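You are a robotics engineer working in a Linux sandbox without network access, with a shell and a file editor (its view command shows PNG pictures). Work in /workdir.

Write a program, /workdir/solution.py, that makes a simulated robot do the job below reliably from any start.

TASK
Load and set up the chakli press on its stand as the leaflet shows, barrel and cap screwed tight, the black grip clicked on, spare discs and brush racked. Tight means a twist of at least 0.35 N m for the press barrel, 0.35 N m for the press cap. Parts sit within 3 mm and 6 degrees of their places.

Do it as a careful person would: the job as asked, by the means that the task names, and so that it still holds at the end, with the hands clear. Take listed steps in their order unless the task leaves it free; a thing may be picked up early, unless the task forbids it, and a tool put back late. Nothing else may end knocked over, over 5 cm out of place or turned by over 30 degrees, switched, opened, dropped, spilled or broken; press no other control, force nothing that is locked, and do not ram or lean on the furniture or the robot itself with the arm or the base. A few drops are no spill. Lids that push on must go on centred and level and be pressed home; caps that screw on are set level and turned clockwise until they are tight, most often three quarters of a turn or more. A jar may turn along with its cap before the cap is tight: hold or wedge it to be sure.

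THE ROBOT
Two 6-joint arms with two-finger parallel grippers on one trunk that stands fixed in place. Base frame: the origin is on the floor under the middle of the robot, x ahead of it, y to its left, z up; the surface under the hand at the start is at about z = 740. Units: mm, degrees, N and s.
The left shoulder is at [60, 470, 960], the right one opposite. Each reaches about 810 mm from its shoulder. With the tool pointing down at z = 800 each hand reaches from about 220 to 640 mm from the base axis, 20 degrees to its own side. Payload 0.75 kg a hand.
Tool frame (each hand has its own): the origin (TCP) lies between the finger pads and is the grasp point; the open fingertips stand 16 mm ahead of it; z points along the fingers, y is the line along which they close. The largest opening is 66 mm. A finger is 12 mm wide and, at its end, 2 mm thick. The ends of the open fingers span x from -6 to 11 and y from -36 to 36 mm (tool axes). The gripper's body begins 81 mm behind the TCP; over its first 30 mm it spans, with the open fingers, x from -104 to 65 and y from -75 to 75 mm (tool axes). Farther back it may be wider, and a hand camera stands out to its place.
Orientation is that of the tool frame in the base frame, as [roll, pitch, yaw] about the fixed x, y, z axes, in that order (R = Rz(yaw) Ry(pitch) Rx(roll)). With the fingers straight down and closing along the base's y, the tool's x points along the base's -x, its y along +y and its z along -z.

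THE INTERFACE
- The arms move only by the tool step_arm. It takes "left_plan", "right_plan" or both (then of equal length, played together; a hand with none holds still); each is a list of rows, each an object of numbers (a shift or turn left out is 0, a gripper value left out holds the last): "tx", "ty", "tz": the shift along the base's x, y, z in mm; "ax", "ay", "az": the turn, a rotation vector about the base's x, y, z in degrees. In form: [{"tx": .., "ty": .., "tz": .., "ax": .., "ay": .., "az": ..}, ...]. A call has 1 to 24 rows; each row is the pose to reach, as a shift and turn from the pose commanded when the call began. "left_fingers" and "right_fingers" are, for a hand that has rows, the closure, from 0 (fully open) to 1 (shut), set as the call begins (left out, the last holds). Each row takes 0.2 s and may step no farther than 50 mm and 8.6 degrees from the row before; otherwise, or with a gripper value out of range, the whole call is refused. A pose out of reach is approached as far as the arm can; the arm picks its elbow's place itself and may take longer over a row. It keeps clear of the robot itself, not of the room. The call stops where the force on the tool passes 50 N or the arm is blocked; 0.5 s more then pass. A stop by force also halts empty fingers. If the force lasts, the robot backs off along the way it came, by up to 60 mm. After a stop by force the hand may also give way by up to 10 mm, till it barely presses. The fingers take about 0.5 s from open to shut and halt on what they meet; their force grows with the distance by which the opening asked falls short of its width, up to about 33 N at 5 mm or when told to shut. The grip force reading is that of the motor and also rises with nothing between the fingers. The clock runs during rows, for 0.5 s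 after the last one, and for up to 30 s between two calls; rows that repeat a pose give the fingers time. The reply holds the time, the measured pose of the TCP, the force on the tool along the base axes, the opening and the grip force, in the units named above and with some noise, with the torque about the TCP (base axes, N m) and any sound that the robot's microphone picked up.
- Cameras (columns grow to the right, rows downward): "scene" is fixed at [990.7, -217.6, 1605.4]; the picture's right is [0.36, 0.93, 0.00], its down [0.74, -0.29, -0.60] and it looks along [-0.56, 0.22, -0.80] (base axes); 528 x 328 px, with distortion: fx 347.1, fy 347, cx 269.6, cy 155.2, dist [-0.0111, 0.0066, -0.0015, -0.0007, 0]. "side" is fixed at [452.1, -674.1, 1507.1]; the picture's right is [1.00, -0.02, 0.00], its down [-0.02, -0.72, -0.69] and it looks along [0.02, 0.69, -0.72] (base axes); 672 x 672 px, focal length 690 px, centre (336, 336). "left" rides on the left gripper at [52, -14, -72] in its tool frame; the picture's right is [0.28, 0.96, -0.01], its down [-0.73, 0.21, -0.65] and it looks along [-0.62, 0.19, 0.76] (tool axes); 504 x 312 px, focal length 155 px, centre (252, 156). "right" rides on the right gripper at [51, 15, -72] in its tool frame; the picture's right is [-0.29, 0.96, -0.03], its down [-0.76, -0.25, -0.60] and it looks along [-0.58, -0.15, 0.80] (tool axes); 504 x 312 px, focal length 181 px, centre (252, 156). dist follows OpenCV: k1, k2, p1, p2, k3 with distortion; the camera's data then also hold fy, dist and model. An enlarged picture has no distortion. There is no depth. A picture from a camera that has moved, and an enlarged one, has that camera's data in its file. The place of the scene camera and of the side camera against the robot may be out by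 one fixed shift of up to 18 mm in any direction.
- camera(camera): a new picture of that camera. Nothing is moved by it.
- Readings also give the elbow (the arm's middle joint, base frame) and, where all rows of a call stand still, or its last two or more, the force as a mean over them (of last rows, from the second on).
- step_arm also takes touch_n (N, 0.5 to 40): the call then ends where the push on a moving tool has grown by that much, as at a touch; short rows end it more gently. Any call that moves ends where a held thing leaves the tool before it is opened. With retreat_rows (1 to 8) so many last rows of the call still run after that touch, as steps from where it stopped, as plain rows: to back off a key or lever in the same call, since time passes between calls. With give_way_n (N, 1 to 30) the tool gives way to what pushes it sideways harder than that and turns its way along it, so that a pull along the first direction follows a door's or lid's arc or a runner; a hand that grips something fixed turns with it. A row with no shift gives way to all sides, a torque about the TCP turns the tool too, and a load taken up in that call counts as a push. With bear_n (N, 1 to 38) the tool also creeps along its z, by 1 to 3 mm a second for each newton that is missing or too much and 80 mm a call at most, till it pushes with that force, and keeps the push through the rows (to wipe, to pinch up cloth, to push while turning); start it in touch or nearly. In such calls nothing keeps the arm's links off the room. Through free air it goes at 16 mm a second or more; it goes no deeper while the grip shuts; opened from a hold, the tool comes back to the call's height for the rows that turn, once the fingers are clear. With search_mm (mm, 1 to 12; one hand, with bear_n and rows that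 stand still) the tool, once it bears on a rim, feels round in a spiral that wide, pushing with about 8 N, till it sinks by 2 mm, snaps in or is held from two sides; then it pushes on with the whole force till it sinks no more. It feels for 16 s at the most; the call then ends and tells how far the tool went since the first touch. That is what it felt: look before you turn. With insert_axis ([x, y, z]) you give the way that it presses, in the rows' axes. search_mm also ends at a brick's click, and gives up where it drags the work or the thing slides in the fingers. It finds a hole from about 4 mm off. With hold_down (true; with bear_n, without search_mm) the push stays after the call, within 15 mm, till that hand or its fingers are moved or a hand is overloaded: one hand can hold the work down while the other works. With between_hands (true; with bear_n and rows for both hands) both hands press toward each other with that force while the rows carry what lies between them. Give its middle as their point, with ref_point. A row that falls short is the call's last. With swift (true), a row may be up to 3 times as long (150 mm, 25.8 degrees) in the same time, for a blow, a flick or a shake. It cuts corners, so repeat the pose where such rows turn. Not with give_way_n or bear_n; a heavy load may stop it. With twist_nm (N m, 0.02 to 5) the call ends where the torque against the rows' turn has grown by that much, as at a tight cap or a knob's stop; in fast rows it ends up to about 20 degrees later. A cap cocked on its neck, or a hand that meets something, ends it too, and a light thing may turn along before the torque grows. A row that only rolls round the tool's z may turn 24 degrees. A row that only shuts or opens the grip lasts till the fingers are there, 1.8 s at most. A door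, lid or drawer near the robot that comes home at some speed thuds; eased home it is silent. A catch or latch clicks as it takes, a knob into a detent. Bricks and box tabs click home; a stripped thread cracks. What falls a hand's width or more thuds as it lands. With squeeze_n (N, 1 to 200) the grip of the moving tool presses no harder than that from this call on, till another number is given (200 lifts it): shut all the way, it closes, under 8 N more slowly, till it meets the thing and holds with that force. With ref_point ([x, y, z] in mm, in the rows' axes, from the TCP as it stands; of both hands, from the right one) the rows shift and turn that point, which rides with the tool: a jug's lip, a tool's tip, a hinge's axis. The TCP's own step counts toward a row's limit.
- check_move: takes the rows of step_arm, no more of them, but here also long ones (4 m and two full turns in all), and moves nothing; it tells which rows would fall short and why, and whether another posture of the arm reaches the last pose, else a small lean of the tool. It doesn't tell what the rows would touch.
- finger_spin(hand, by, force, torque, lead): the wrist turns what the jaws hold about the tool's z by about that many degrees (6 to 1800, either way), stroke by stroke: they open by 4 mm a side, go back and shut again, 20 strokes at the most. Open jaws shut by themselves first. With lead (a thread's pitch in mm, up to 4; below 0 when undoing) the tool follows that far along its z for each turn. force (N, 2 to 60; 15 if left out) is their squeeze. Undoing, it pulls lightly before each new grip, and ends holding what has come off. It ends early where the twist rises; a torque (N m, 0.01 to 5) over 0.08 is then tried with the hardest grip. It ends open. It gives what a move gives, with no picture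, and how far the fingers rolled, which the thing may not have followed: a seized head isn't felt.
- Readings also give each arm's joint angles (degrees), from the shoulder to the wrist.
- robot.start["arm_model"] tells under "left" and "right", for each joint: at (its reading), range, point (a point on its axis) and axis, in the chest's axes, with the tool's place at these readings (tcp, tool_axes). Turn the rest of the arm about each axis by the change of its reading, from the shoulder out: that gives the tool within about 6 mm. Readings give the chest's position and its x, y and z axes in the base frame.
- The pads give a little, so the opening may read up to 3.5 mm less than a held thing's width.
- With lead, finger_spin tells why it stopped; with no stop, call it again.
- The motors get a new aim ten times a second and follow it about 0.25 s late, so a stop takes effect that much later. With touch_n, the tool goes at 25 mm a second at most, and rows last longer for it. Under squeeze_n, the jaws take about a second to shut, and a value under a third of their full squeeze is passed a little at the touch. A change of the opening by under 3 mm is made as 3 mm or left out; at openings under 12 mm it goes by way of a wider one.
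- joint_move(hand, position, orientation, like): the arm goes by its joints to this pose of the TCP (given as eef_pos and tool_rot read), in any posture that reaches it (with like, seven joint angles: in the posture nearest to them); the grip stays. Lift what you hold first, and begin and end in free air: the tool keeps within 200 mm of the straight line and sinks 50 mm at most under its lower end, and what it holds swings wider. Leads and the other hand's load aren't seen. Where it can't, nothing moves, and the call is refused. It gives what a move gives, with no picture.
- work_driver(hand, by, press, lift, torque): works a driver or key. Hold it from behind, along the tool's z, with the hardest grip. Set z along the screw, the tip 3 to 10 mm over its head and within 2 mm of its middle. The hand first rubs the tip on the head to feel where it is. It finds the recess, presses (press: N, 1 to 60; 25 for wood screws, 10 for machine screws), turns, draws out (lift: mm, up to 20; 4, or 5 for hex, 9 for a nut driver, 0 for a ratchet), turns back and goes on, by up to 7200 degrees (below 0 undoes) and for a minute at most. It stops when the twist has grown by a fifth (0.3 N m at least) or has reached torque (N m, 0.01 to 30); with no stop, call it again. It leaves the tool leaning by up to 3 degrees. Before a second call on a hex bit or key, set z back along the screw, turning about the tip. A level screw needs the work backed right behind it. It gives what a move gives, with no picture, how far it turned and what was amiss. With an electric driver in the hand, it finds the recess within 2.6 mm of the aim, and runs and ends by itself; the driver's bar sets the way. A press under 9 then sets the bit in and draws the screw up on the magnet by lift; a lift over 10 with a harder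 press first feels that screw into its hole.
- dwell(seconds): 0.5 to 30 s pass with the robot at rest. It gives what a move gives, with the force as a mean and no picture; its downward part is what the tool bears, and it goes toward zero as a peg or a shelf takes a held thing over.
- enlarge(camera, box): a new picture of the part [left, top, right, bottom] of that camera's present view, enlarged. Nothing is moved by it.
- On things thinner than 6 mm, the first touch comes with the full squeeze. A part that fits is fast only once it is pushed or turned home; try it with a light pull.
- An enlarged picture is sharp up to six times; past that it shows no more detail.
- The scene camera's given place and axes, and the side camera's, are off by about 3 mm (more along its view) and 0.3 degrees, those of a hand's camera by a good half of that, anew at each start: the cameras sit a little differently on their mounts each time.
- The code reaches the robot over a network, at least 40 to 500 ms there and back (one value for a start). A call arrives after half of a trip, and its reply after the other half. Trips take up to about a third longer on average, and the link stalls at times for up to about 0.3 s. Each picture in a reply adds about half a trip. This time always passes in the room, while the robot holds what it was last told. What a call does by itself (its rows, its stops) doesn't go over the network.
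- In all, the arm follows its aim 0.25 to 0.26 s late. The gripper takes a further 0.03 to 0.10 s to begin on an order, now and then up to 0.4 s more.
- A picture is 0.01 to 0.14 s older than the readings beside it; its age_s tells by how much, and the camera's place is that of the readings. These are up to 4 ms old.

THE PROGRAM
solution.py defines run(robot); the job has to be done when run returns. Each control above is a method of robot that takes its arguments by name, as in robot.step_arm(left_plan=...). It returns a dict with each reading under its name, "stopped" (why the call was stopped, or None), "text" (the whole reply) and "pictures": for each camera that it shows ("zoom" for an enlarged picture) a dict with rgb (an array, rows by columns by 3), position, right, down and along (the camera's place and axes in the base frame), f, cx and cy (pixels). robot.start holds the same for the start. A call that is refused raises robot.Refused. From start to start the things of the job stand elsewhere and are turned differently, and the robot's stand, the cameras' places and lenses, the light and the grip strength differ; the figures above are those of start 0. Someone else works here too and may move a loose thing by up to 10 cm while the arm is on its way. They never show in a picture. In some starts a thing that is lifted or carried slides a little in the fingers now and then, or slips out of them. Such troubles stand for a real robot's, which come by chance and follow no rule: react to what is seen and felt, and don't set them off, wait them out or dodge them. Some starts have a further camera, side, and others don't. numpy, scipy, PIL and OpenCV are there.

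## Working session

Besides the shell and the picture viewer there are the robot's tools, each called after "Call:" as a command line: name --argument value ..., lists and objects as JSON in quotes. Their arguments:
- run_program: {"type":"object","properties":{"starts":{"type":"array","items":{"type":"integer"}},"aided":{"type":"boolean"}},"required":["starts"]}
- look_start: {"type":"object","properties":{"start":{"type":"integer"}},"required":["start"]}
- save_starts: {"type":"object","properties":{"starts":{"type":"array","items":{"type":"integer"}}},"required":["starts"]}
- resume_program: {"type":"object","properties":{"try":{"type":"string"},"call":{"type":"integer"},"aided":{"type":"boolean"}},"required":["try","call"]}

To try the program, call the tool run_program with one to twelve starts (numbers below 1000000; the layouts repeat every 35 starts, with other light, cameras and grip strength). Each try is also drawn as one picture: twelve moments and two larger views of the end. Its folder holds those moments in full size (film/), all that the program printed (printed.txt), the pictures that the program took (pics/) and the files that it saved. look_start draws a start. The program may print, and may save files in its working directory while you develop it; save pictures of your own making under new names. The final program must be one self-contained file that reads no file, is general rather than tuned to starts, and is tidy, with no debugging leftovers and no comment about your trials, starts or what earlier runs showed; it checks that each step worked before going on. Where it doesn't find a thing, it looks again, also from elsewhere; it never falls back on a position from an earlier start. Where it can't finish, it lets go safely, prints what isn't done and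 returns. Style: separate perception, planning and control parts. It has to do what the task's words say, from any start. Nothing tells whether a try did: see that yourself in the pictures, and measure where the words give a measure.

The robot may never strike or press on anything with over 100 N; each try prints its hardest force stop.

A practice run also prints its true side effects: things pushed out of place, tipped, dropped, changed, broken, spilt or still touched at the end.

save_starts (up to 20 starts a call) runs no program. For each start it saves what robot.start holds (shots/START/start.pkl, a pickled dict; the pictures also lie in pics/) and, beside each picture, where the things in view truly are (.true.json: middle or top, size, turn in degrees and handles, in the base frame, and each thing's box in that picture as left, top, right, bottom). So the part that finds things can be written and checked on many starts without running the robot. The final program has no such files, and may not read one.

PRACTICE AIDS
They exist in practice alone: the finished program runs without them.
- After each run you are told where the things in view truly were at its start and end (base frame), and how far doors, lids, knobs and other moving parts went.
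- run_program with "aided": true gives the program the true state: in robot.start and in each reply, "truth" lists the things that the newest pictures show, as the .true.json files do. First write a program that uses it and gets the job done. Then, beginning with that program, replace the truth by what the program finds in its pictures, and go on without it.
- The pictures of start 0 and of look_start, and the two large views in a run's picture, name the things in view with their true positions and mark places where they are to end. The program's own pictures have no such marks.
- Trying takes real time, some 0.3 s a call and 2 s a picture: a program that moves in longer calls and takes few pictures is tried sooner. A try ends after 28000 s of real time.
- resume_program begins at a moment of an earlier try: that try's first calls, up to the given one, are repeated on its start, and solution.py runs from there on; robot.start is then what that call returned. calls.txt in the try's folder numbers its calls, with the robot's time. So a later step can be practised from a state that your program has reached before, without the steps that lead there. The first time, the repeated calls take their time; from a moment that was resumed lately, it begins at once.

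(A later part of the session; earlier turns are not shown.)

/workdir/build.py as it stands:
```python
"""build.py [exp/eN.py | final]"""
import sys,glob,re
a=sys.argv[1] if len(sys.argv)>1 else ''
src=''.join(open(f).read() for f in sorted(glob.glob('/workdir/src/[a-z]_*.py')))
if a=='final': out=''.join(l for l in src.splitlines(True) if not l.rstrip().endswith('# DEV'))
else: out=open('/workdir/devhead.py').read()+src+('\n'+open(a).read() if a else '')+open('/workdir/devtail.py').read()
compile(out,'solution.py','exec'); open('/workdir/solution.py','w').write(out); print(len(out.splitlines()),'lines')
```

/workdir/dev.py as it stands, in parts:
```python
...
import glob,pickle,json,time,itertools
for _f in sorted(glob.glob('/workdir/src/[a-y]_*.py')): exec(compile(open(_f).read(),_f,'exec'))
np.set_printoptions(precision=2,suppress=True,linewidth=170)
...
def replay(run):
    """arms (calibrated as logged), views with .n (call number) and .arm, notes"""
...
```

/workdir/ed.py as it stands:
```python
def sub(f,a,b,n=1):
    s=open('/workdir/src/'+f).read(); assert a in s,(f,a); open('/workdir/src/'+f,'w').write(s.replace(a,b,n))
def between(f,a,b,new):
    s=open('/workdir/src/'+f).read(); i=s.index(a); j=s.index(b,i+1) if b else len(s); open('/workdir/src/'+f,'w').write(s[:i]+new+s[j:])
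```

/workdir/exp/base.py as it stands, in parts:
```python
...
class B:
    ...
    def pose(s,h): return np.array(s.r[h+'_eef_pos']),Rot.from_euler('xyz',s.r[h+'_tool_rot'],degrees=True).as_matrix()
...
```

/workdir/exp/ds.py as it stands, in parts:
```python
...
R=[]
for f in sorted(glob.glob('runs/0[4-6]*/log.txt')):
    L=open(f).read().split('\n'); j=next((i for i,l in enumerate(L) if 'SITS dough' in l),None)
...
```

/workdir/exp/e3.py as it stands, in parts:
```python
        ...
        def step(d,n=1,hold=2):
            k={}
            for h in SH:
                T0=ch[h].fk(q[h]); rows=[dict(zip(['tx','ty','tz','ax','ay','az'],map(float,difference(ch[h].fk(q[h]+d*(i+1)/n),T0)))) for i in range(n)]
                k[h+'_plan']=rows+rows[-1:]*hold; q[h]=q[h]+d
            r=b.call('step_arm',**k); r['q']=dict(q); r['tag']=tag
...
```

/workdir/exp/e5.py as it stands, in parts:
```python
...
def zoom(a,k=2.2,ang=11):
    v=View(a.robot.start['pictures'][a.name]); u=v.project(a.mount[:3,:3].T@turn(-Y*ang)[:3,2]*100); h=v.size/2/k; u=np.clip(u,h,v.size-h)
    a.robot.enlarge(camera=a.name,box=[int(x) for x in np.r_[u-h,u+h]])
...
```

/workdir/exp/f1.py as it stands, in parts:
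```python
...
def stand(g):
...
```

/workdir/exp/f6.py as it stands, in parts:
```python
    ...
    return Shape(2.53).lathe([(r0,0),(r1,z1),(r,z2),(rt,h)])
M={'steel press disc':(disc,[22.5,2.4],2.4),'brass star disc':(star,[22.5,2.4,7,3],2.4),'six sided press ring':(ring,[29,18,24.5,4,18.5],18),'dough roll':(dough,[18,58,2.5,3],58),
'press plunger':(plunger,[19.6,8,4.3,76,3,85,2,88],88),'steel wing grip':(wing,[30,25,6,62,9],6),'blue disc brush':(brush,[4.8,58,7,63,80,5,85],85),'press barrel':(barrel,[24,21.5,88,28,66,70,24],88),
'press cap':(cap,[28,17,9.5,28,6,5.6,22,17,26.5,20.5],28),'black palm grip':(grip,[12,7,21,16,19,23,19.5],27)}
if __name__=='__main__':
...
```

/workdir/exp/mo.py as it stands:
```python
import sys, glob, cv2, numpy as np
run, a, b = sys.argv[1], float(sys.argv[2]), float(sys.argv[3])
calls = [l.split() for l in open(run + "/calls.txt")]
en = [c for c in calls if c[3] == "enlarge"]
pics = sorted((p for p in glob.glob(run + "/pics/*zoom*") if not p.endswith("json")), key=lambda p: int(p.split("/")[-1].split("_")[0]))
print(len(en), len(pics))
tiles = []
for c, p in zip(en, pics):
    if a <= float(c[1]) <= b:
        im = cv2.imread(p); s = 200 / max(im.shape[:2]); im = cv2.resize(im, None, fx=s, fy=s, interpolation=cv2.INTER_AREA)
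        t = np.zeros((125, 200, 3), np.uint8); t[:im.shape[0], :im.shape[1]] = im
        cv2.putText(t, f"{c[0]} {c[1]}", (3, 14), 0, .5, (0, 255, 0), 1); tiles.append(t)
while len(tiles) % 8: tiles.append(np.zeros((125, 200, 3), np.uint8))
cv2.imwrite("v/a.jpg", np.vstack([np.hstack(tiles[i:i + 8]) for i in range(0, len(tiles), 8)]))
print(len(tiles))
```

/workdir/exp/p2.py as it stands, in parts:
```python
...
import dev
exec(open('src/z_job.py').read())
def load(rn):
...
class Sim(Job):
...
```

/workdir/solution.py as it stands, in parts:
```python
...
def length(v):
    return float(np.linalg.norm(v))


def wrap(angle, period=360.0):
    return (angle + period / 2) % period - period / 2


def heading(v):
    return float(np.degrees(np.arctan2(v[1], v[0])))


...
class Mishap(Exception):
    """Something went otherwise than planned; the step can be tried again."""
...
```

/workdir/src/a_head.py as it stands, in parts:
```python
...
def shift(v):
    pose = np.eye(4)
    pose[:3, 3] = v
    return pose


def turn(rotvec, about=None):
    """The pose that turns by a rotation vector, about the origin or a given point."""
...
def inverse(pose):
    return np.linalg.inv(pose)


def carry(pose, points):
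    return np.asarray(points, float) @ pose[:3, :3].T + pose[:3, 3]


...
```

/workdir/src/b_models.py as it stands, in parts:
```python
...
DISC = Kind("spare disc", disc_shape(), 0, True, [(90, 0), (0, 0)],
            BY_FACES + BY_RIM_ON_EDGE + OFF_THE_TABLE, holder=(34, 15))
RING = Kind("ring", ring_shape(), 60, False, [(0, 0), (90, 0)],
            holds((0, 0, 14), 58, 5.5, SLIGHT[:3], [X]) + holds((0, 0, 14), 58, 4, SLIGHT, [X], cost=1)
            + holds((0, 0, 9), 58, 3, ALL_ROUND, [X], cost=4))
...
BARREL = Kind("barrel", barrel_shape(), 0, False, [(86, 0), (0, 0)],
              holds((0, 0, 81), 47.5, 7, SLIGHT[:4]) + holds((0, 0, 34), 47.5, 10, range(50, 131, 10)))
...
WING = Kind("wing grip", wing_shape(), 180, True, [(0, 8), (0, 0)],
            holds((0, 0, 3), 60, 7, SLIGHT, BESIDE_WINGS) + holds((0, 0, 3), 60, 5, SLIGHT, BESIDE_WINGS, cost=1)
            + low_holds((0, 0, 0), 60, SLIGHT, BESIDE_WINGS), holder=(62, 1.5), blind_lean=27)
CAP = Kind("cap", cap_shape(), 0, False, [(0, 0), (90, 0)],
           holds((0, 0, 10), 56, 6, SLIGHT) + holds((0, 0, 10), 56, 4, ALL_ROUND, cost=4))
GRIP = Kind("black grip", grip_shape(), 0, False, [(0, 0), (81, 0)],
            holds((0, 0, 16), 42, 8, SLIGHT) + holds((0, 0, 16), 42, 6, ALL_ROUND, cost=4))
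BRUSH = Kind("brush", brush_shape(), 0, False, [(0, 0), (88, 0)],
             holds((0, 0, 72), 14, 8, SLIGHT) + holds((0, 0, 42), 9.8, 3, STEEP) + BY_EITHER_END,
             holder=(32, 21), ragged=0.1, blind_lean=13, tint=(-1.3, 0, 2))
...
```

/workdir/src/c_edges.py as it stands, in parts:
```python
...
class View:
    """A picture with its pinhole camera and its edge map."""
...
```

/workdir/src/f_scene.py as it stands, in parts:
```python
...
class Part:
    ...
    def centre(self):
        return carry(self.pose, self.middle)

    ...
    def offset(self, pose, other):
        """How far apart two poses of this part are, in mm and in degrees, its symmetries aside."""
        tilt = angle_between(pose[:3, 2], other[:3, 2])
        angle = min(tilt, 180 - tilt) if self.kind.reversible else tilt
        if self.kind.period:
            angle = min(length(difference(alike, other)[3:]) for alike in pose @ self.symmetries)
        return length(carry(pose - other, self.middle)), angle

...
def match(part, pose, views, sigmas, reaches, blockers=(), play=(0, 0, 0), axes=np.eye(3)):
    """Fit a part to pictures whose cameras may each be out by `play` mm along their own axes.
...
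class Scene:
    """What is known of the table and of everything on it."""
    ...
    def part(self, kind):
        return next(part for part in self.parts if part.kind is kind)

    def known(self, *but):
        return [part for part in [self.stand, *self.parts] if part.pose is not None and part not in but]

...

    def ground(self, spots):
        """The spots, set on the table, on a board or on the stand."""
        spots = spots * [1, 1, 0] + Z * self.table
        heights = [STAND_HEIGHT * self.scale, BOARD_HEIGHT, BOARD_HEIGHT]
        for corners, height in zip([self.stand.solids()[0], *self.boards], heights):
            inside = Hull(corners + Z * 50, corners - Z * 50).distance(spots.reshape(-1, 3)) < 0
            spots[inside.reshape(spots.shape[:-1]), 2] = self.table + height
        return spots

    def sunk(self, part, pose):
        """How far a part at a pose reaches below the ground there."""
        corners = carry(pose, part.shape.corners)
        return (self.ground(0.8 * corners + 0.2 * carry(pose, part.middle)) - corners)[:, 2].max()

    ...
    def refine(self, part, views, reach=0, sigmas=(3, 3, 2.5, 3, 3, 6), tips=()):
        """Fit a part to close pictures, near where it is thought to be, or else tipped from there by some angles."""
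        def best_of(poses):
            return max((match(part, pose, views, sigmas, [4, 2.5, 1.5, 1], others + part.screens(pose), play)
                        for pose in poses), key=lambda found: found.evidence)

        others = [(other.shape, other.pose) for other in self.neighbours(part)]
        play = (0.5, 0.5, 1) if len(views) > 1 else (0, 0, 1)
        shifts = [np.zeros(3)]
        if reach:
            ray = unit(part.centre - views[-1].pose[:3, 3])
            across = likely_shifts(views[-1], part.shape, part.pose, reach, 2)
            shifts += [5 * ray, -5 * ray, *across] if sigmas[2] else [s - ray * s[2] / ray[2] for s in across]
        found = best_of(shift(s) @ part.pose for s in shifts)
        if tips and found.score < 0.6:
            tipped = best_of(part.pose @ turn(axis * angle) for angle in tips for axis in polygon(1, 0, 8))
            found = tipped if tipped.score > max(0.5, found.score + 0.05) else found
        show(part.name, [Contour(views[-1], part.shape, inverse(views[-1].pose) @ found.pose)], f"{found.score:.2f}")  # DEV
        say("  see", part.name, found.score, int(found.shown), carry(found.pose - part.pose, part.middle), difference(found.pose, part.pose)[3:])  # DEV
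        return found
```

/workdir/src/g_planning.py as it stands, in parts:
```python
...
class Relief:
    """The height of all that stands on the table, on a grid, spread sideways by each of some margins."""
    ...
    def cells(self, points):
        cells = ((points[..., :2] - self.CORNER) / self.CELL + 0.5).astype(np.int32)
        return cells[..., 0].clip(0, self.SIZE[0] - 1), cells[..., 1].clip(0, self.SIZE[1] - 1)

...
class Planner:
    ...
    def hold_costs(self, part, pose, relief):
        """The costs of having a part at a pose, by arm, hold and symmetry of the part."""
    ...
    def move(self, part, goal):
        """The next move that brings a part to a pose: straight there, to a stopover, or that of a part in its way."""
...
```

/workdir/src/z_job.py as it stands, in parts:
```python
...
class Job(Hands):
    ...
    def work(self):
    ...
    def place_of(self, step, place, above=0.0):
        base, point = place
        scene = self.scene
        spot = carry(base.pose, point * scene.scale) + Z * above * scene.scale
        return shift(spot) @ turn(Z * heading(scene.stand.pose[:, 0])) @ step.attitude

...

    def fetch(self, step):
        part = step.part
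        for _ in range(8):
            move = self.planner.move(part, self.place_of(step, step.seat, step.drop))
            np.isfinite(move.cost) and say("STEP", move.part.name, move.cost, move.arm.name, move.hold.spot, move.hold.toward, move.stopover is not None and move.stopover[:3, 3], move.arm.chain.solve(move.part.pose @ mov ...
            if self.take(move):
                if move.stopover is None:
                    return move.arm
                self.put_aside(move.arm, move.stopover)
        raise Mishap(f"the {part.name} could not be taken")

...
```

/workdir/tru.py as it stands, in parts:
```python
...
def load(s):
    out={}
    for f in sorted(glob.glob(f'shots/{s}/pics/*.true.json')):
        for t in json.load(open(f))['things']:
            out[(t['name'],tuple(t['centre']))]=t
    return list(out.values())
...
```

```bash
cd /workdir; cat > e.py <<'E'
from ed import *
sub("f_scene.py", """        found = best_of(shift(s) @ part.pose for s in shifts)
""", """        found = best_of(shift(s) @ part.pose for s in shifts)
        if part.kind.period and found.score < 0.7:      # its round bore alone may have matched
            turned = best_of(found.pose @ turn(Z * angle) for angle in range(10, part.kind.period, 10))
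            found = turned if turned.score > found.score + 0.05 and turned.evidence > found.evidence else found
""")
E
python e.py; cat > exp/wy.py <<'E'
import sys; sys.path.insert(0,'/workdir')
from dev import *
import dev
dev.say=lambda *a:None
name,kind={'w':('steel wing grip',WING),'r':('six sided press ring',RING)}[sys.argv[1]]
for run in sys.argv[2:]:
    A,V,N=replay(run); _,stand,scale,_=N['cal'][0]; sc=Scene(stand,scale)
    calls=sorted({int(l[1:].split()[0]) for l in open(run+'/log.txt') if f'  see {kind.name} ' in l})
    for c in calls:
        v=[v for v in V if v.n==c]
        if not v: continue
        v=v[0]; T={t['name']:t for t in v.truth or []}
        if name not in T: continue
        if c==calls[0] and run==sys.argv[2]: print(T[name])
        for p in sc.parts: p.pose=None
        for nm,k in (('steel wing grip',WING),('six sided press ring',RING),('press cap',CAP),('press barrel',BARREL)):
            if nm in T:
                p=sc.part(k); p.pose=shift(T[nm].get('middle'))@turn(Z*T[nm].get('turn',0))@shift(-p.middle)
        p=sc.part(kind); p0=p.pose; f=sc.refine(p,[v],14)
        for q in sc.known(p): q.pose=shift(carry(f.pose-p0,p.middle))@q.pose
        good=f.pose; out=[f'{f.score:.2f} {p.offset(good,p0)[1]:.0f} |']; t=time.time()
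        for e in (20,-36,65,90) if kind is WING else (20,30):
            p.pose=good@turn(Z*e); g=sc.refine(p,[v],8); out.append(f'{g.score:.2f} {p.offset(g.pose,good)[1]:.0f};')
        print(run[-3:],c,*out,f'{time.time()-t:.1f}s',flush=True)
E
timeout 500 python exp/wy.py w runs/062_start27[0-3]
```

```text
{'name': 'steel wing grip', 'centre': [412.0, 163.0, 756.0], 'size': [126.0, 61.0, 6.0], 'yaw': 111.0, 'tilt': 0, 'foot_top_z': [753.0, 759.0]}Traceback (most recent call last):
  File "/workdir/exp/wy.py", line 19, in <module>
    p=sc.part(kind); p0=p.pose; f=sc.refine(p,[v],14)
                                  ~~~~~~~~~^^^^^^^^^^
  File "/workdir/src/f_scene.py", line 337, in refine
    across = likely_shifts(views[-1], part.shape, part.pose, reach, 2)
  File "/workdir/src/c_edges.py", line 248, in likely_shifts
    borne, shown = slide(view, shape.thinned(200), pose, shifts.reshape(-1, 3), reach / 14)
                   ~~~~~^^^^^^^^^^^^^^^^^^^^^^^^^^^^^^^^^^^^^^^^^^^^^^^^^^^^^^^^^^^^^^^^^^^
  File "/workdir/src/c_edges.py", line 231, in slide
    cell = int(np.clip(round(step * view.f / max(seen_as[2, 3], 30)), 2, 16))
                       ~~~~~^^^^^^^^^^^^^^^^^^^^^^^^^^^^^^^^^^^^^^^^
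ValueError: cannot convert float NaN to integer
```

```bash
cd /workdir; sed -i "s/T\[nm\].get('middle')/T[nm]['centre']/; s/T\[nm\].get('turn',0)/(T[nm].get('yaw') or 0)/" exp/wy.py; (timeout 400 python exp/wy.py w runs/062_start27[0-3] > /tmp/w.txt 2>&1 &  timeout 400 python exp/wy.py r runs/062_start27[0-3] > /tmp/r.txt 2>&1; wait); cat /tmp/w.txt /tmp/r.txt
```

```text
{'name': 'steel wing grip', 'centre': [412.0, 163.0, 756.0], 'size': [126.0, 61.0, 6.0], 'yaw': 111.0, 'tilt': 0, 'foot_top_z': [753.0, 759.0]}
270 680 0.71 2 | 0.71 0; 0.71 0; 0.71 0; 0.71 0; 1.1s
270 682 0.69 2 | 0.69 0; 0.69 0; 0.69 0; 0.69 0; 1.0s
270 721 0.52 1 | 0.66 2; 0.65 2; 0.66 2; 0.66 2; 1.0s
270 836 0.35 1 | 0.67 2; 0.66 2; 0.67 2; 0.67 2; 1.0s
271 597 0.65 1 | 0.65 0; 0.65 0; 0.65 0; 0.65 0; 1.2s
271 599 0.61 1 | 0.61 0; 0.60 0; 0.60 0; 0.61 0; 1.1s
271 625 0.65 2 | 0.68 1; 0.67 1; 0.68 1; 0.68 0; 1.1s
271 730 0.66 2 | 0.68 0; 0.68 0; 0.68 0; 0.68 0; 1.0s
272 582 0.64 1 | 0.63 1; 0.64 0; 0.63 1; 0.63 2; 1.1s
272 584 0.58 1 | 0.58 0; 0.60 1; 0.60 1; 0.60 1; 1.1s
272 605 0.70 1 | 0.71 1; 0.70 2; 0.70 1; 0.70 1; 1.3s
272 711 0.63 2 | 0.69 0; 0.68 0; 0.69 0; 0.69 0; 1.1s
273 612 0.71 1 | 0.71 0; 0.71 0; 0.71 0; 0.71 0; 1.1s
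273 614 0.66 2 | 0.64 0; 0.65 0; 0.65 0; 0.64 0; 1.1s
273 641 0.72 2 | 0.71 0; 0.71 0; 0.71 0; 0.71 0; 1.2s
273 760 0.70 1 | 0.69 1; 0.70 1; 0.70 0; 0.69 1; 1.1s
{'name': 'six sided press ring', 'centre': [608.0, 156.0, 754.0], 'size': [59.0, 68.0, 18.0], 'yaw': 104.0, 'tilt': 0, 'foot_top_z': [745.0, 763.0]}
270 369 0.80 1 | 0.80 0; 0.80 0; 0.2s
270 371 0.81 1 | 0.81 0; 0.81 0; 0.2s
270 397 0.65 1 | 0.64 0; 0.64 0; 0.3s
270 410 0.33 2 | 0.33 2; 0.33 2; 0.3s
270 456 0.69 2 | 0.68 0; 0.26 29; 0.2s
271 337 0.70 1 | 0.67 1; 0.70 0; 0.3s
271 339 0.82 1 | 0.82 0; 0.81 0; 0.3s
271 360 0.72 1 | 0.72 0; 0.71 0; 0.2s
271 375 0.38 1 | 0.37 0; 0.37 0; 0.2s
271 402 0.67 4 | 0.67 0; 0.67 0; 0.2s
272 322 0.83 1 | 0.83 0; 0.83 0; 0.2s
272 324 0.87 1 | 0.88 0; 0.88 0; 0.2s
272 353 0.76 1 | 0.75 0; 0.75 0; 0.2s
272 368 0.58 1 | 0.52 4; 0.55 0; 0.2s
272 394 0.82 1 | 0.88 0; 0.88 0; 0.2s
273 305 0.79 1 | 0.79 0; 0.79 0; 0.2s
273 307 0.82 1 | 0.71 2; 0.82 0; 0.2s
273 337 0.75 0 | 0.75 0; 0.75 0; 0.2s
273 350 0.41 2 | 0.41 1; 0.41 1; 0.2s
273 380 0.56 1 | 0.56 0; 0.56 0; 0.3s
```

```bash
cd /workdir; cat > exp/wy2.py <<'E'
import sys; sys.path.insert(0,'/workdir')
from dev import *
import dev
dev.say=lambda *a:None
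for n in (659,661):
    d=json.load(open(f'runs/063_start280/pics/{n}_zoom.json')); d['rgb']=cv2.imread(f'runs/063_start280/pics/{n}_zoom.png')[...,::-1]
    v=View(d); sc=Scene(shift([409,-42,775]),1.0); p=sc.part(WING)
    p.pose=shift([372,202,765])@turn(Z*88); f=sc.refine(p,[v],25); p.pose=f.pose; f=sc.refine(p,[v],8)
    p.pose=f.pose@turn(Z*36); old=match(p,p.pose,[v],(3,3,2.5,3,3,6),[4,2.5,1.5,1]); g=sc.refine(p,[v],8)
    print(n,f.score,'old',old.score,p.offset(old.pose,f.pose),'new',g.score,p.offset(g.pose,f.pose))
E
python exp/wy2.py; cat runs/063_start289/printed.txt; tail -1 runs/063_start289/calls.txt; T=$(tail -1 runs/063_start289/calls.txt | awk '{print $2}'); python exp/mo.py runs/063_start289 $(python -c "print($T-130)") $T
```

```text
659 0.7533913630629967 old 0.505240361258165 (0.15896264381333433, 38.08263803826261) new 0.7509505198059158 (0.5233670758365527, 0.08829626510258275)
661 0.7322711095099543 old 0.5131377694438332 (0.3688158340369852, 36.08866222887399) new 0.7328515009059473 (0.010978072918540518, 0.031696867237265405)
Stopped, because the black grip cannot be reached. Not done: black grip, brush.
800 1358.8 s step_arm
210 210
24
```

View /workdir/v/a.jpg

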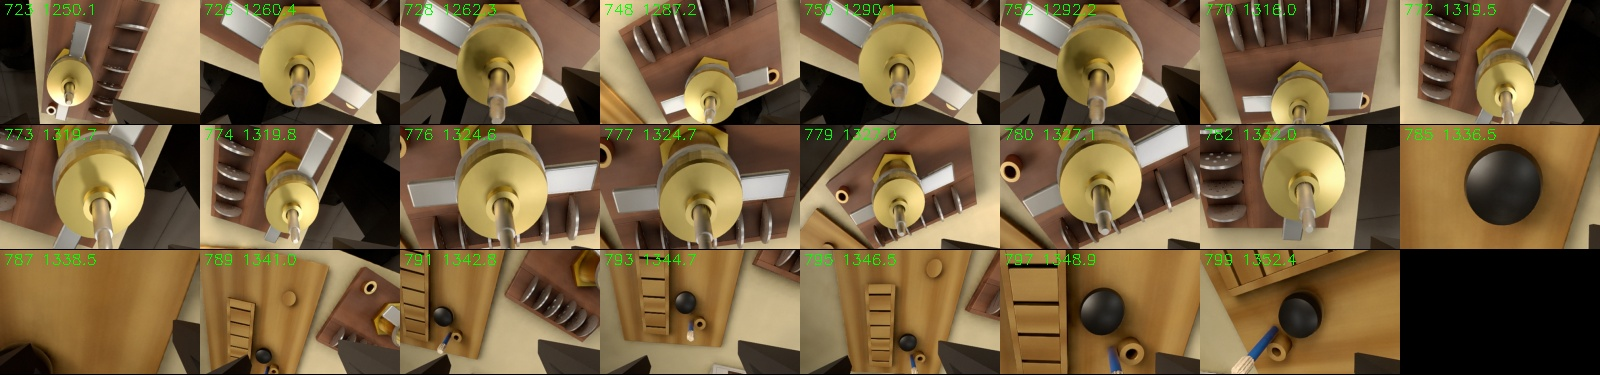

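```bash
cd /workdir; cat > exp/p7.py <<'E'
import sys; sys.path.insert(0,'/workdir'); sys.path.insert(0,'/workdir/exp')
from p2 import *
class S2(Sim):
    def mount(s,step):
        if step.part.kind is GRIP:
            sc=s.scene; p=step.part; b=sc.part(BRUSH)
            print('grip',p.centre,'brush',b.centre, 'holders',[h.mean(0).round() for h in sc.holders])
            p.pose=shift([543-p.centre[0],-250-p.centre[1],0])@p.pose
            P=s.planner
            print('pick',P.hold_costs(p,p.pose,Relief(sc,p)).min(),'w/o brush',P.hold_costs(p,p.pose,Relief(sc,p,b)).min())
            H=sc.holders; sc.holders=H[:-1]; print('w/o brush holder',P.hold_costs(p,p.pose,Relief(sc,p)).min(),P.hold_costs(p,p.pose,Relief(sc,p,b)).min())
            sc.holders=[]; print('w/o holders',P.hold_costs(p,p.pose,Relief(sc,p)).min()); sc.holders=H
            print('brush pick',P.hold_costs(b,b.pose,Relief(sc,b)).min(), P.move(p,s.place_of(step,step.seat)).cost)
        Sim.mount(s,step)
j=S2('059_start254')
try: j.work()
except Stuck as e: print('stuck')
print(j.out)
E
python exp/p7.py; sed -n 1,149p src/b_models.py; python - <<'E'
import cv2,glob
ps=sorted(glob.glob('runs/063_start289/pics/*zoom.png'),key=lambda p:int(p.split("/")[-1].split("_")[0]))
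import numpy as np
cv2.imwrite('v/a.jpg',np.hstack([cv2.imread(p) for p in (ps[-4],ps[-2],ps[-1])]))
E
```

```text
grip [ 496.43 -210.96  760.16] brush [ 593.04 -219.98  790.77] holders [array([ 446., -319.,  764.]), array([ 502., -319.,  764.]), array([ 621., -292.,  764.]), array([ 561., -306.,  764.]), array([ 531., -312.,  764.]), array([ 591., -299.,  764.]), array([ 411., -245.,  755.]), array([343., 232., 750.]), array([ 593., -220.,  770.])]
pick 3.4703703681165012 w/o brush 3.4703703681165012
w/o brush holder 1.1173222269531353 0.25329945402734183
w/o holders 0.1388211058494987
brush pick 0.17828155979517102 3.5149526252744767
['staL6', 'drag(-130,-40,0)86>1', 'dR1', 'dR2', 'dR2', 'dR2', 'dR2', 'dR3', 'rinL2', 'staR1', 'barL3', 'douL0', 'pluL0', 'winL4', 'capL1', 'scr280', 'blaR4', 'brace8', 'bruR1']


# ============================================================================ models of the things

# Sizes are those of a press of scale 1; the scale of the press at hand is measured.
STAND_HALF = np.array([100.0, 75.0])
STAND_HEIGHT = 26.0                     # the stand's own frame has its origin in the middle of its top
POCKET = np.array([0.0, -30.0, -7.0])   # middle of the six-sided pocket's floor
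POCKET_APOTHEM = 29.6
SOCKET = np.array([80.0, -52.0, 0.0])
SOCKET_HEIGHT = 19.7
SLOTS = [np.array([28.0 * (i - 2.5), 46.0, 0.0]) for i in range(6)]
BOARD_HEIGHT = 12.0
RING_HEIGHT, ROD_WIDTH, CAP_HEIGHT, GRIP_HEIGHT = 17.8, 9.9, 28.0, 27.0
TIP = 16.0                              # how far the fingertips stand ahead of the TCP
WIDEST = 66.0


def hexagon(apothem, z, centre=(0, 0)):
    return polygon(apothem / np.cos(np.pi / 6), z, 6, 30, centre)


def stand_shape():
    (x, y), middle = STAND_HALF, POCKET[:2]
    floor, rim, above = (hexagon(POCKET_APOTHEM, z, middle) for z in (POCKET[2], 0, 5))
    shape = Shape(4).prism(rectangle(-x, x, -y, y, -23.3), 23.3, Hull(floor, above)).loop(rim, dark=True).loop(floor)
    for x, y, _ in SLOTS:
        shape.loop(rectangle(x - 1.75, x + 1.75, y - 22, y + 22, 0), dark=True)
    return shape.lathe([(9.5, 0), (9.5, SOCKET_HEIGHT)], 5.5, SOCKET[:2]).circle(6.8, SOCKET_HEIGHT, SOCKET[:2])


def disc_shape():
    return Shape(2).lathe([(22.5, 0), (22.5, 2.4)])


def star_shape():
    return disc_shape().loop(np.stack([polygon(7.9, 2.4, 6), polygon(3.3, 2.4, 6, 30)], axis=1).reshape(-1, 3))


def ring_shape():
    shape = Shape().prism(hexagon(29, 0), RING_HEIGHT, drilling(24.1, -1, 18))
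    shape.solids.append((Hull(polygon(28, 0), polygon(28, 5.6)), drilling(18.8, -1, 18)))
    return shape.circle(24.1, RING_HEIGHT).circle(24.1, 5.6).circle(18.8, 5.6).circle(18.8, 0)


def barrel_shape():
    shape = Shape().circle(21.8, 0).circle(21.8, 88)
    for radius, z0, z1 in ((23.75, 0, 66), (28, 66, 70), (23.75, 70, 88)):
        shape.lathe([(radius, z0), (radius, z1)], 21.8)
    return shape


def dough_shape():
    return Shape().lathe([(15, 0), (18, 3), (18, 55.2), (15, 58.2)])


def plunger_shape():
    shape = Shape().lathe([(19.4, 0), (19.85, 10.8)]).lathe([(4.95, 10.8), (4.95, 74.2)])
    return shape.lathe([(3.45, 74.2), (3.45, 85.1), (2, 88.1)])


def wing_shape():
    shape = Shape().lathe([(30, 0.7), (30, 5.3)], 24.8).circle(24.8, 0.7).circle(24.8, 5.3)
    for side in (1, -1):
        low, high = (rectangle(side * 28.8, side * 61.3, -8.3, 8.3, z) for z in (0.7, 5.3))
        for corners in (low, high):
            for a, b in zip(corners, corners[1:]):
                shape.line(a, b)
        shape.solids.append((Hull(low, high), None))
    return shape


def cap_shape():
    shape = Shape().lathe([(28, 0), (28, 15.5), (27, 19.8), (9.95, 20.8)], 6.2)
    return shape.lathe([(9.95, 20.8), (9.95, 28)], 6.2).circle(6.2, 28).circle(5.6, 16.7).circle(24.1, 0)


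def grip_shape():
    shape = Shape().lathe([(13.8, 0), (19.3, 6.2), (20.9, 16.1), (18.96, 23.4)]).circle(4.6, 0)
    shape.creases = shape.creases[shape.creases[:, 2] != 6.2]   # the wall is rounded there
    shape.solids.append((Hull(polygon(18.5, 23.4), polygon(5, GRIP_HEIGHT)), None))
    return shape


def brush_shape():
    return Shape().lathe([(4.9, 0), (4.9, 60.3)]).lathe([(5.7, 60.3), (7, 62.7), (7, 80), (4.8, 85)])


@functools.lru_cache(maxsize=32)
def fingers_shape(gap):
    """Both fingers in the tool's frame: the edges that stand out against the room, and what they hide."""
    shape = Shape(1.5)
    for side in (1, -1):
        def at(*points):
            return (np.array(points, float) + [0, gap / 2, 0]) * [1, side, 1]
        front, outer, back, heel, knee, inside = at((9.05, -0.27, TIP), (9.05, 0.95, TIP), (-0.55, -0.27, TIP),
                                                    (-23.7, 5.9, -50), (19.4, 23, -35), (2, 10, -30))
        for a, b in ((outer, (outer + 2 * knee) / 3), (front, back), (back, heel)):
            shape.line(a, b, unit(inside - a))
        bulge = [(17.4 + 11.3 * c, y, -49.3 + 11.3 * s) for c, s, _ in polygon(1, 0, 12) for y in (5, 25)]
        carriage = [(x, y, z) for x in (-24, 23) for y in (5, 28) for z in (-53, -95)]
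        wedge = [front, outer, back, heel, knee, *at((19.4, 4, -35), (-23.7, 24, -50))]
        shape.solids += [(Hull(wedge), None), (Hull(at(*bulge, (-10, 5, -58))), None), (Hull(at(*carriage)), None)]
    return shape


@dataclass
class Hold:
    """A way to take a part: a spot between the pads, the line along which they close, and the way that they point."""
    spot: np.ndarray
    across: np.ndarray
    toward: np.ndarray
    width: float
    depth: float    # how far the fingertips reach past the spot
    cost: float
    inside: bool = False        # whether the fingers spread inside a hollow
    grounded: bool = False      # whether the fingertips have to touch what lies under the spot

    @property
    def flat(self):
        """Whether it takes a thin part by its faces, which then lie true on the pads but may slide along them."""
        return self.width < 6

    def tool(self, scale):
        """The tool's pose in the part's frame."""
        return frame(self.spot * scale, self.across, self.toward) @ shift([-4, 0, self.depth - TIP])


def holds(spot, width, depth, leans, acrosses=(Y,), toward=-Z, cost=0.0, **manner):
    """Holds at one spot, leaning either way about the line along which the fingers close."""
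    return [Hold(np.array(spot, float), across, carry(turn(across * lean), toward), width, depth,
                 cost + (lean / 50) ** 2, **manner)
            for across in acrosses for lean in sorted({*leans, *(-a for a in leans)})]


def low_holds(spot, width, leans, acrosses=(Y,)):
    """Holds for a thin part that lies flat, with the lowest corners of the fingertips at a spot of its underside."""
    return [replace(hold, spot=hold.spot + Z * 0.2 + 4.8 * unit(Z - hold.toward[2] * hold.toward))
            for hold in holds(spot, width, 0, leans, acrosses, cost=4, grounded=True)]


def level(*headings):
    return [turn(Z * a)[:3, 0] for a in headings]


def in_pocket(leans, cost=0.0):
    """Holds for the stand, with the fingers spread in its pocket."""
    return holds([*POCKET[:2], 0], 53.8, 6.5, leans, level(*range(30, 360, 60)), cost=cost, inside=True, grounded=True)
```

View /workdir/v/a.jpg

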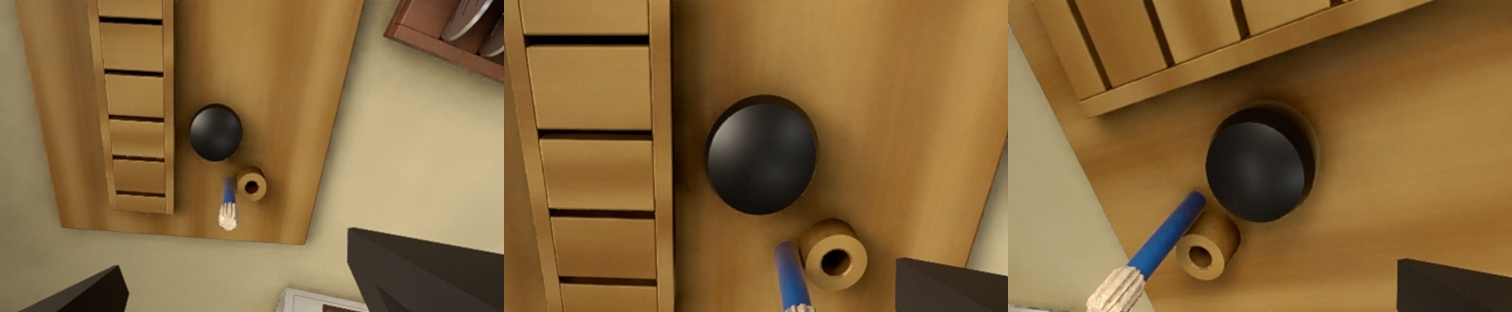

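```bash
cd /workdir; ls runs/*/scene.pkl | wc -l; cat exp/layouts | tr '\n' ' '; cat > exp/p8.py <<'E'
"""shift each part at its step to random free spots; how often is the planner stuck"""
import sys; sys.path.insert(0,'/workdir'); sys.path.insert(0,'/workdir/exp')
from p2 import *
class S2(Sim):
    def mount(s,step):
        p=step.part; sc=s.scene; P=s.planner
        if p.kind is not DISC:
            home=p.pose; H=sc.holders
            sc.holders=[h.mean(0)+(h-h.mean(0))*k for h,k in zip(H,[.8]*6+[1,.1,.36])]; real=Relief(sc,p); sc.holders=H
            rng=np.random.default_rng(1); n=bad=0
            for _ in range(200):
                d=carry(turn(Z*rng.uniform(0,360)),X*rng.uniform(30,100)); pose=shift(d)@home
                pose=shift(Z*sc.sunk(p,pose))@pose
                c=carry(pose,p.shape.corners); c=np.r_[c,(c+c.mean(0))/2]; h=real.spread[0][real.cells(c)]; l=real.heights[real.cells(c)]
                if h.max()-l.min()>.5 or h.max()>sc.table+13 or carry(inverse(sc.edge),c)[:,0].min()<10: continue
                p.pose=pose; n+=1; R=Relief(sc,p)
                if not np.isfinite(P.hold_costs(p,p.pose,R).min()) and not np.isfinite(P.move(p,s.place_of(step,step.seat,step.drop)).cost):
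                    sc.holders=H[:-1]; a=P.move(p,s.place_of(step,step.seat,step.drop)).cost
                    sc.holders=[]; b=P.move(p,s.place_of(step,step.seat,step.drop)).cost; sc.holders=H
                    print('BAD',s.rn,p.name,p.centre.round(),'free',P.hold_costs(p,p.pose,None).min().round(1),'nobrushholder %.1f none %.1f'%(a,b),'stand',carry(inverse(sc.stand.pose),p.centre).round(),flush=True)
                p.pose=home
                if n==10: break
            s.n+=n
        Sim.mount(s,step)
tot=0
for rn in sys.argv[1:]:
    j=S2(os.path.basename(rn)); j.rn=rn[-8:]; j.n=0
    try: j.work()
    except Stuck as e: print('stuck',rn)
    tot+=j.n
print('total',tot)
E
(timeout 560 python exp/p8.py runs/062_start27[0-5] runs/059_start254 > /tmp/a.txt 2>&1 & timeout 560 python exp/p8.py runs/062_start27[6-9] runs/062_start2[56]? runs/059_start255 > /tmp/b.txt 2>&1; wait); cat /tmp/a.txt /tmp/b.txt
```

```text
77
runs/026_start12 runs/026_start33 runs/027_start1 runs/027_start10 runs/027_start13 runs/027_start15 runs/027_start17 runs/027_start2 runs/027_start22 runs/027_start25 runs/027_start32 runs/027_start8 runs/027_start9 runs/028_start0 runs/028_start11 runs/028_start14 runs/028_start18 runs/028_start19 runs/028_start20 runs/028_start21 runs/028_start3 runs/028_start4 runs/028_start5 runs/028_start6 runs/028_start7 BAD start272 black grip [ 488. -267.  762.] free 0.0 nobrushholder 3.4 none 0.7 stand [-147.  268.    0.]
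total 573
BAD start278 wing grip [286. 357. 740.] free 0.2 nobrushholder inf none 9.2 stand [-91. 356. -24.]
BAD start278 wing grip [288. 351. 740.] free 0.2 nobrushholder inf none 10.4 stand [-89. 350. -24.]
BAD start278 wing grip [296. 399. 740.] free 0.3 nobrushholder inf none 10.4 stand [-84. 398. -24.]
BAD start278 wing grip [283. 335. 740.] free 0.2 nobrushholder inf none 10.4 stand [-93. 333. -24.]
BAD start250 black grip [508. -13. 759.] free 0.8 nobrushholder inf none inf stand [136. -68. -13.]
total 558
```

```bash
cd /workdir; cat > e.py <<'E'
from ed import *
sub("f_scene.py", '''    def ground(self, spots):
''', '''    def narrow_holders(self, point):
        """Mark less room for the holders near a point."""
        self.holders = [0.85 * holder + 0.15 * middle if length((middle := holder.mean(axis=0)) - point) < 110
                        else holder for holder in self.holders]

    def ground(self, spots):
''')
sub("z_job.py", '''    def fetch(self, step):
        part = step.part
        for _ in range(8):
            move = self.planner.move(part, self.place_of(step, step.seat, step.drop))
''', '''    def next_move(self, step):
        """The next move of a step. Where there is none, the holders round its part may be marked too widely."""
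        for _ in range(4):
            move = self.planner.move(step.part, self.place_of(step, step.seat, step.drop))
            if np.isfinite(move.cost):
                break
            self.scene.narrow_holders(step.part.centre)
        return move

    def fetch(self, step):
        for _ in range(8):
            move = self.next_move(step)
''')
sub("z_job.py", '''raise Mishap(f"the {part.name} could not be taken")''', '''raise Mishap(f"the {step.part.name} could not be taken")''')
E
python e.py; cat > exp/p7.py <<'E'
import sys; sys.path.insert(0,'/workdir'); sys.path.insert(0,'/workdir/exp')
from p2 import *
class S2(Sim):
    def mount(s,step):
        if step.part.kind is GRIP:
            sc=s.scene; p=step.part; b=sc.part(BRUSH); H=sc.holders; home=p.pose
            for x,y in itertools.product((552,556,560),(-241,-245,-249)):
                p.pose=home; p.pose=shift([x-p.centre[0],y-p.centre[1],0])@home; sc.holders=H
                a=s.planner.move(p,s.place_of(step,step.seat)).cost; m=s.next_move(step)
                print(x,y,round(a,1),round(m.cost,1),m.part.name,np.ptp(sc.holders[-1][:,0]).round()/2, np.isfinite(m.cost) and wrap(heading((m.part.pose@m.grasp)[:,1]),180).round())
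        Sim.mount(s,step)
j=S2('059_start254')
try: j.work()
except Stuck as e: print('stuck')
print(j.out)
E
python exp/p7.py; python build.py final && python lint.py x; wc -l solution.py
```

```text
2807 lines
2807 solution.pyTraceback (most recent call last):
  File "/workdir/exp/p7.py", line 13, in <module>
    try: j.work()
         ~~~~~~^^
  File "<string>", line 60, in work
  File "<string>", line 69, in persist
  File "/workdir/exp/p7.py", line 10, in mount
    print(x,y,round(a,1),round(m.cost,1),m.part.name,np.ptp(sc.holders[-1][:,0]).round()/2, np.isfinite(m.cost) and wrap(heading((m.part.pose@m.grasp)[:,1]),180).round())
                                                                                                                    ^^^^^^^^^^^^^^^^^^^^^^^^^^^^^^^^^^^^^^^^^^^^^^^^^^^
AttributeError: 'float' object has no attribute 'round'
```

```bash
cd /workdir; sed -i 's/wrap(heading((m.part.pose@m.grasp)\[:,1\]),180).round()/round(wrap(heading((m.part.pose@m.grasp)[:,1]),180))/' exp/p7.py; python exp/p7.py; cp solution.py final_064.py
```

```text
552 -241 3.8 3.8 black grip 32.0 -50
552 -245 4.3 4.3 black grip 32.0 -30
552 -249 inf 3.5 black grip 27.0 -20
556 -241 4.8 4.8 black grip 32.0 -40
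556 -245 inf 3.5 black grip 27.0 -30
556 -249 inf 3.5 black grip 27.0 -20
560 -241 inf 3.4 black grip 27.0 -60
560 -245 inf 4.7 black grip 27.0 -30
560 -249 inf 3.5 black grip 27.0 -20
['staL6', 'drag(-130,-40,0)86>1', 'dR1', 'dR2', 'dR2', 'dR2', 'dR2', 'dR3', 'rinL2', 'staR1', 'barL3', 'douL0', 'pluL0', 'winL4', 'capL1', 'scr280', 'blaR4', 'brace8', 'bruR1']
```

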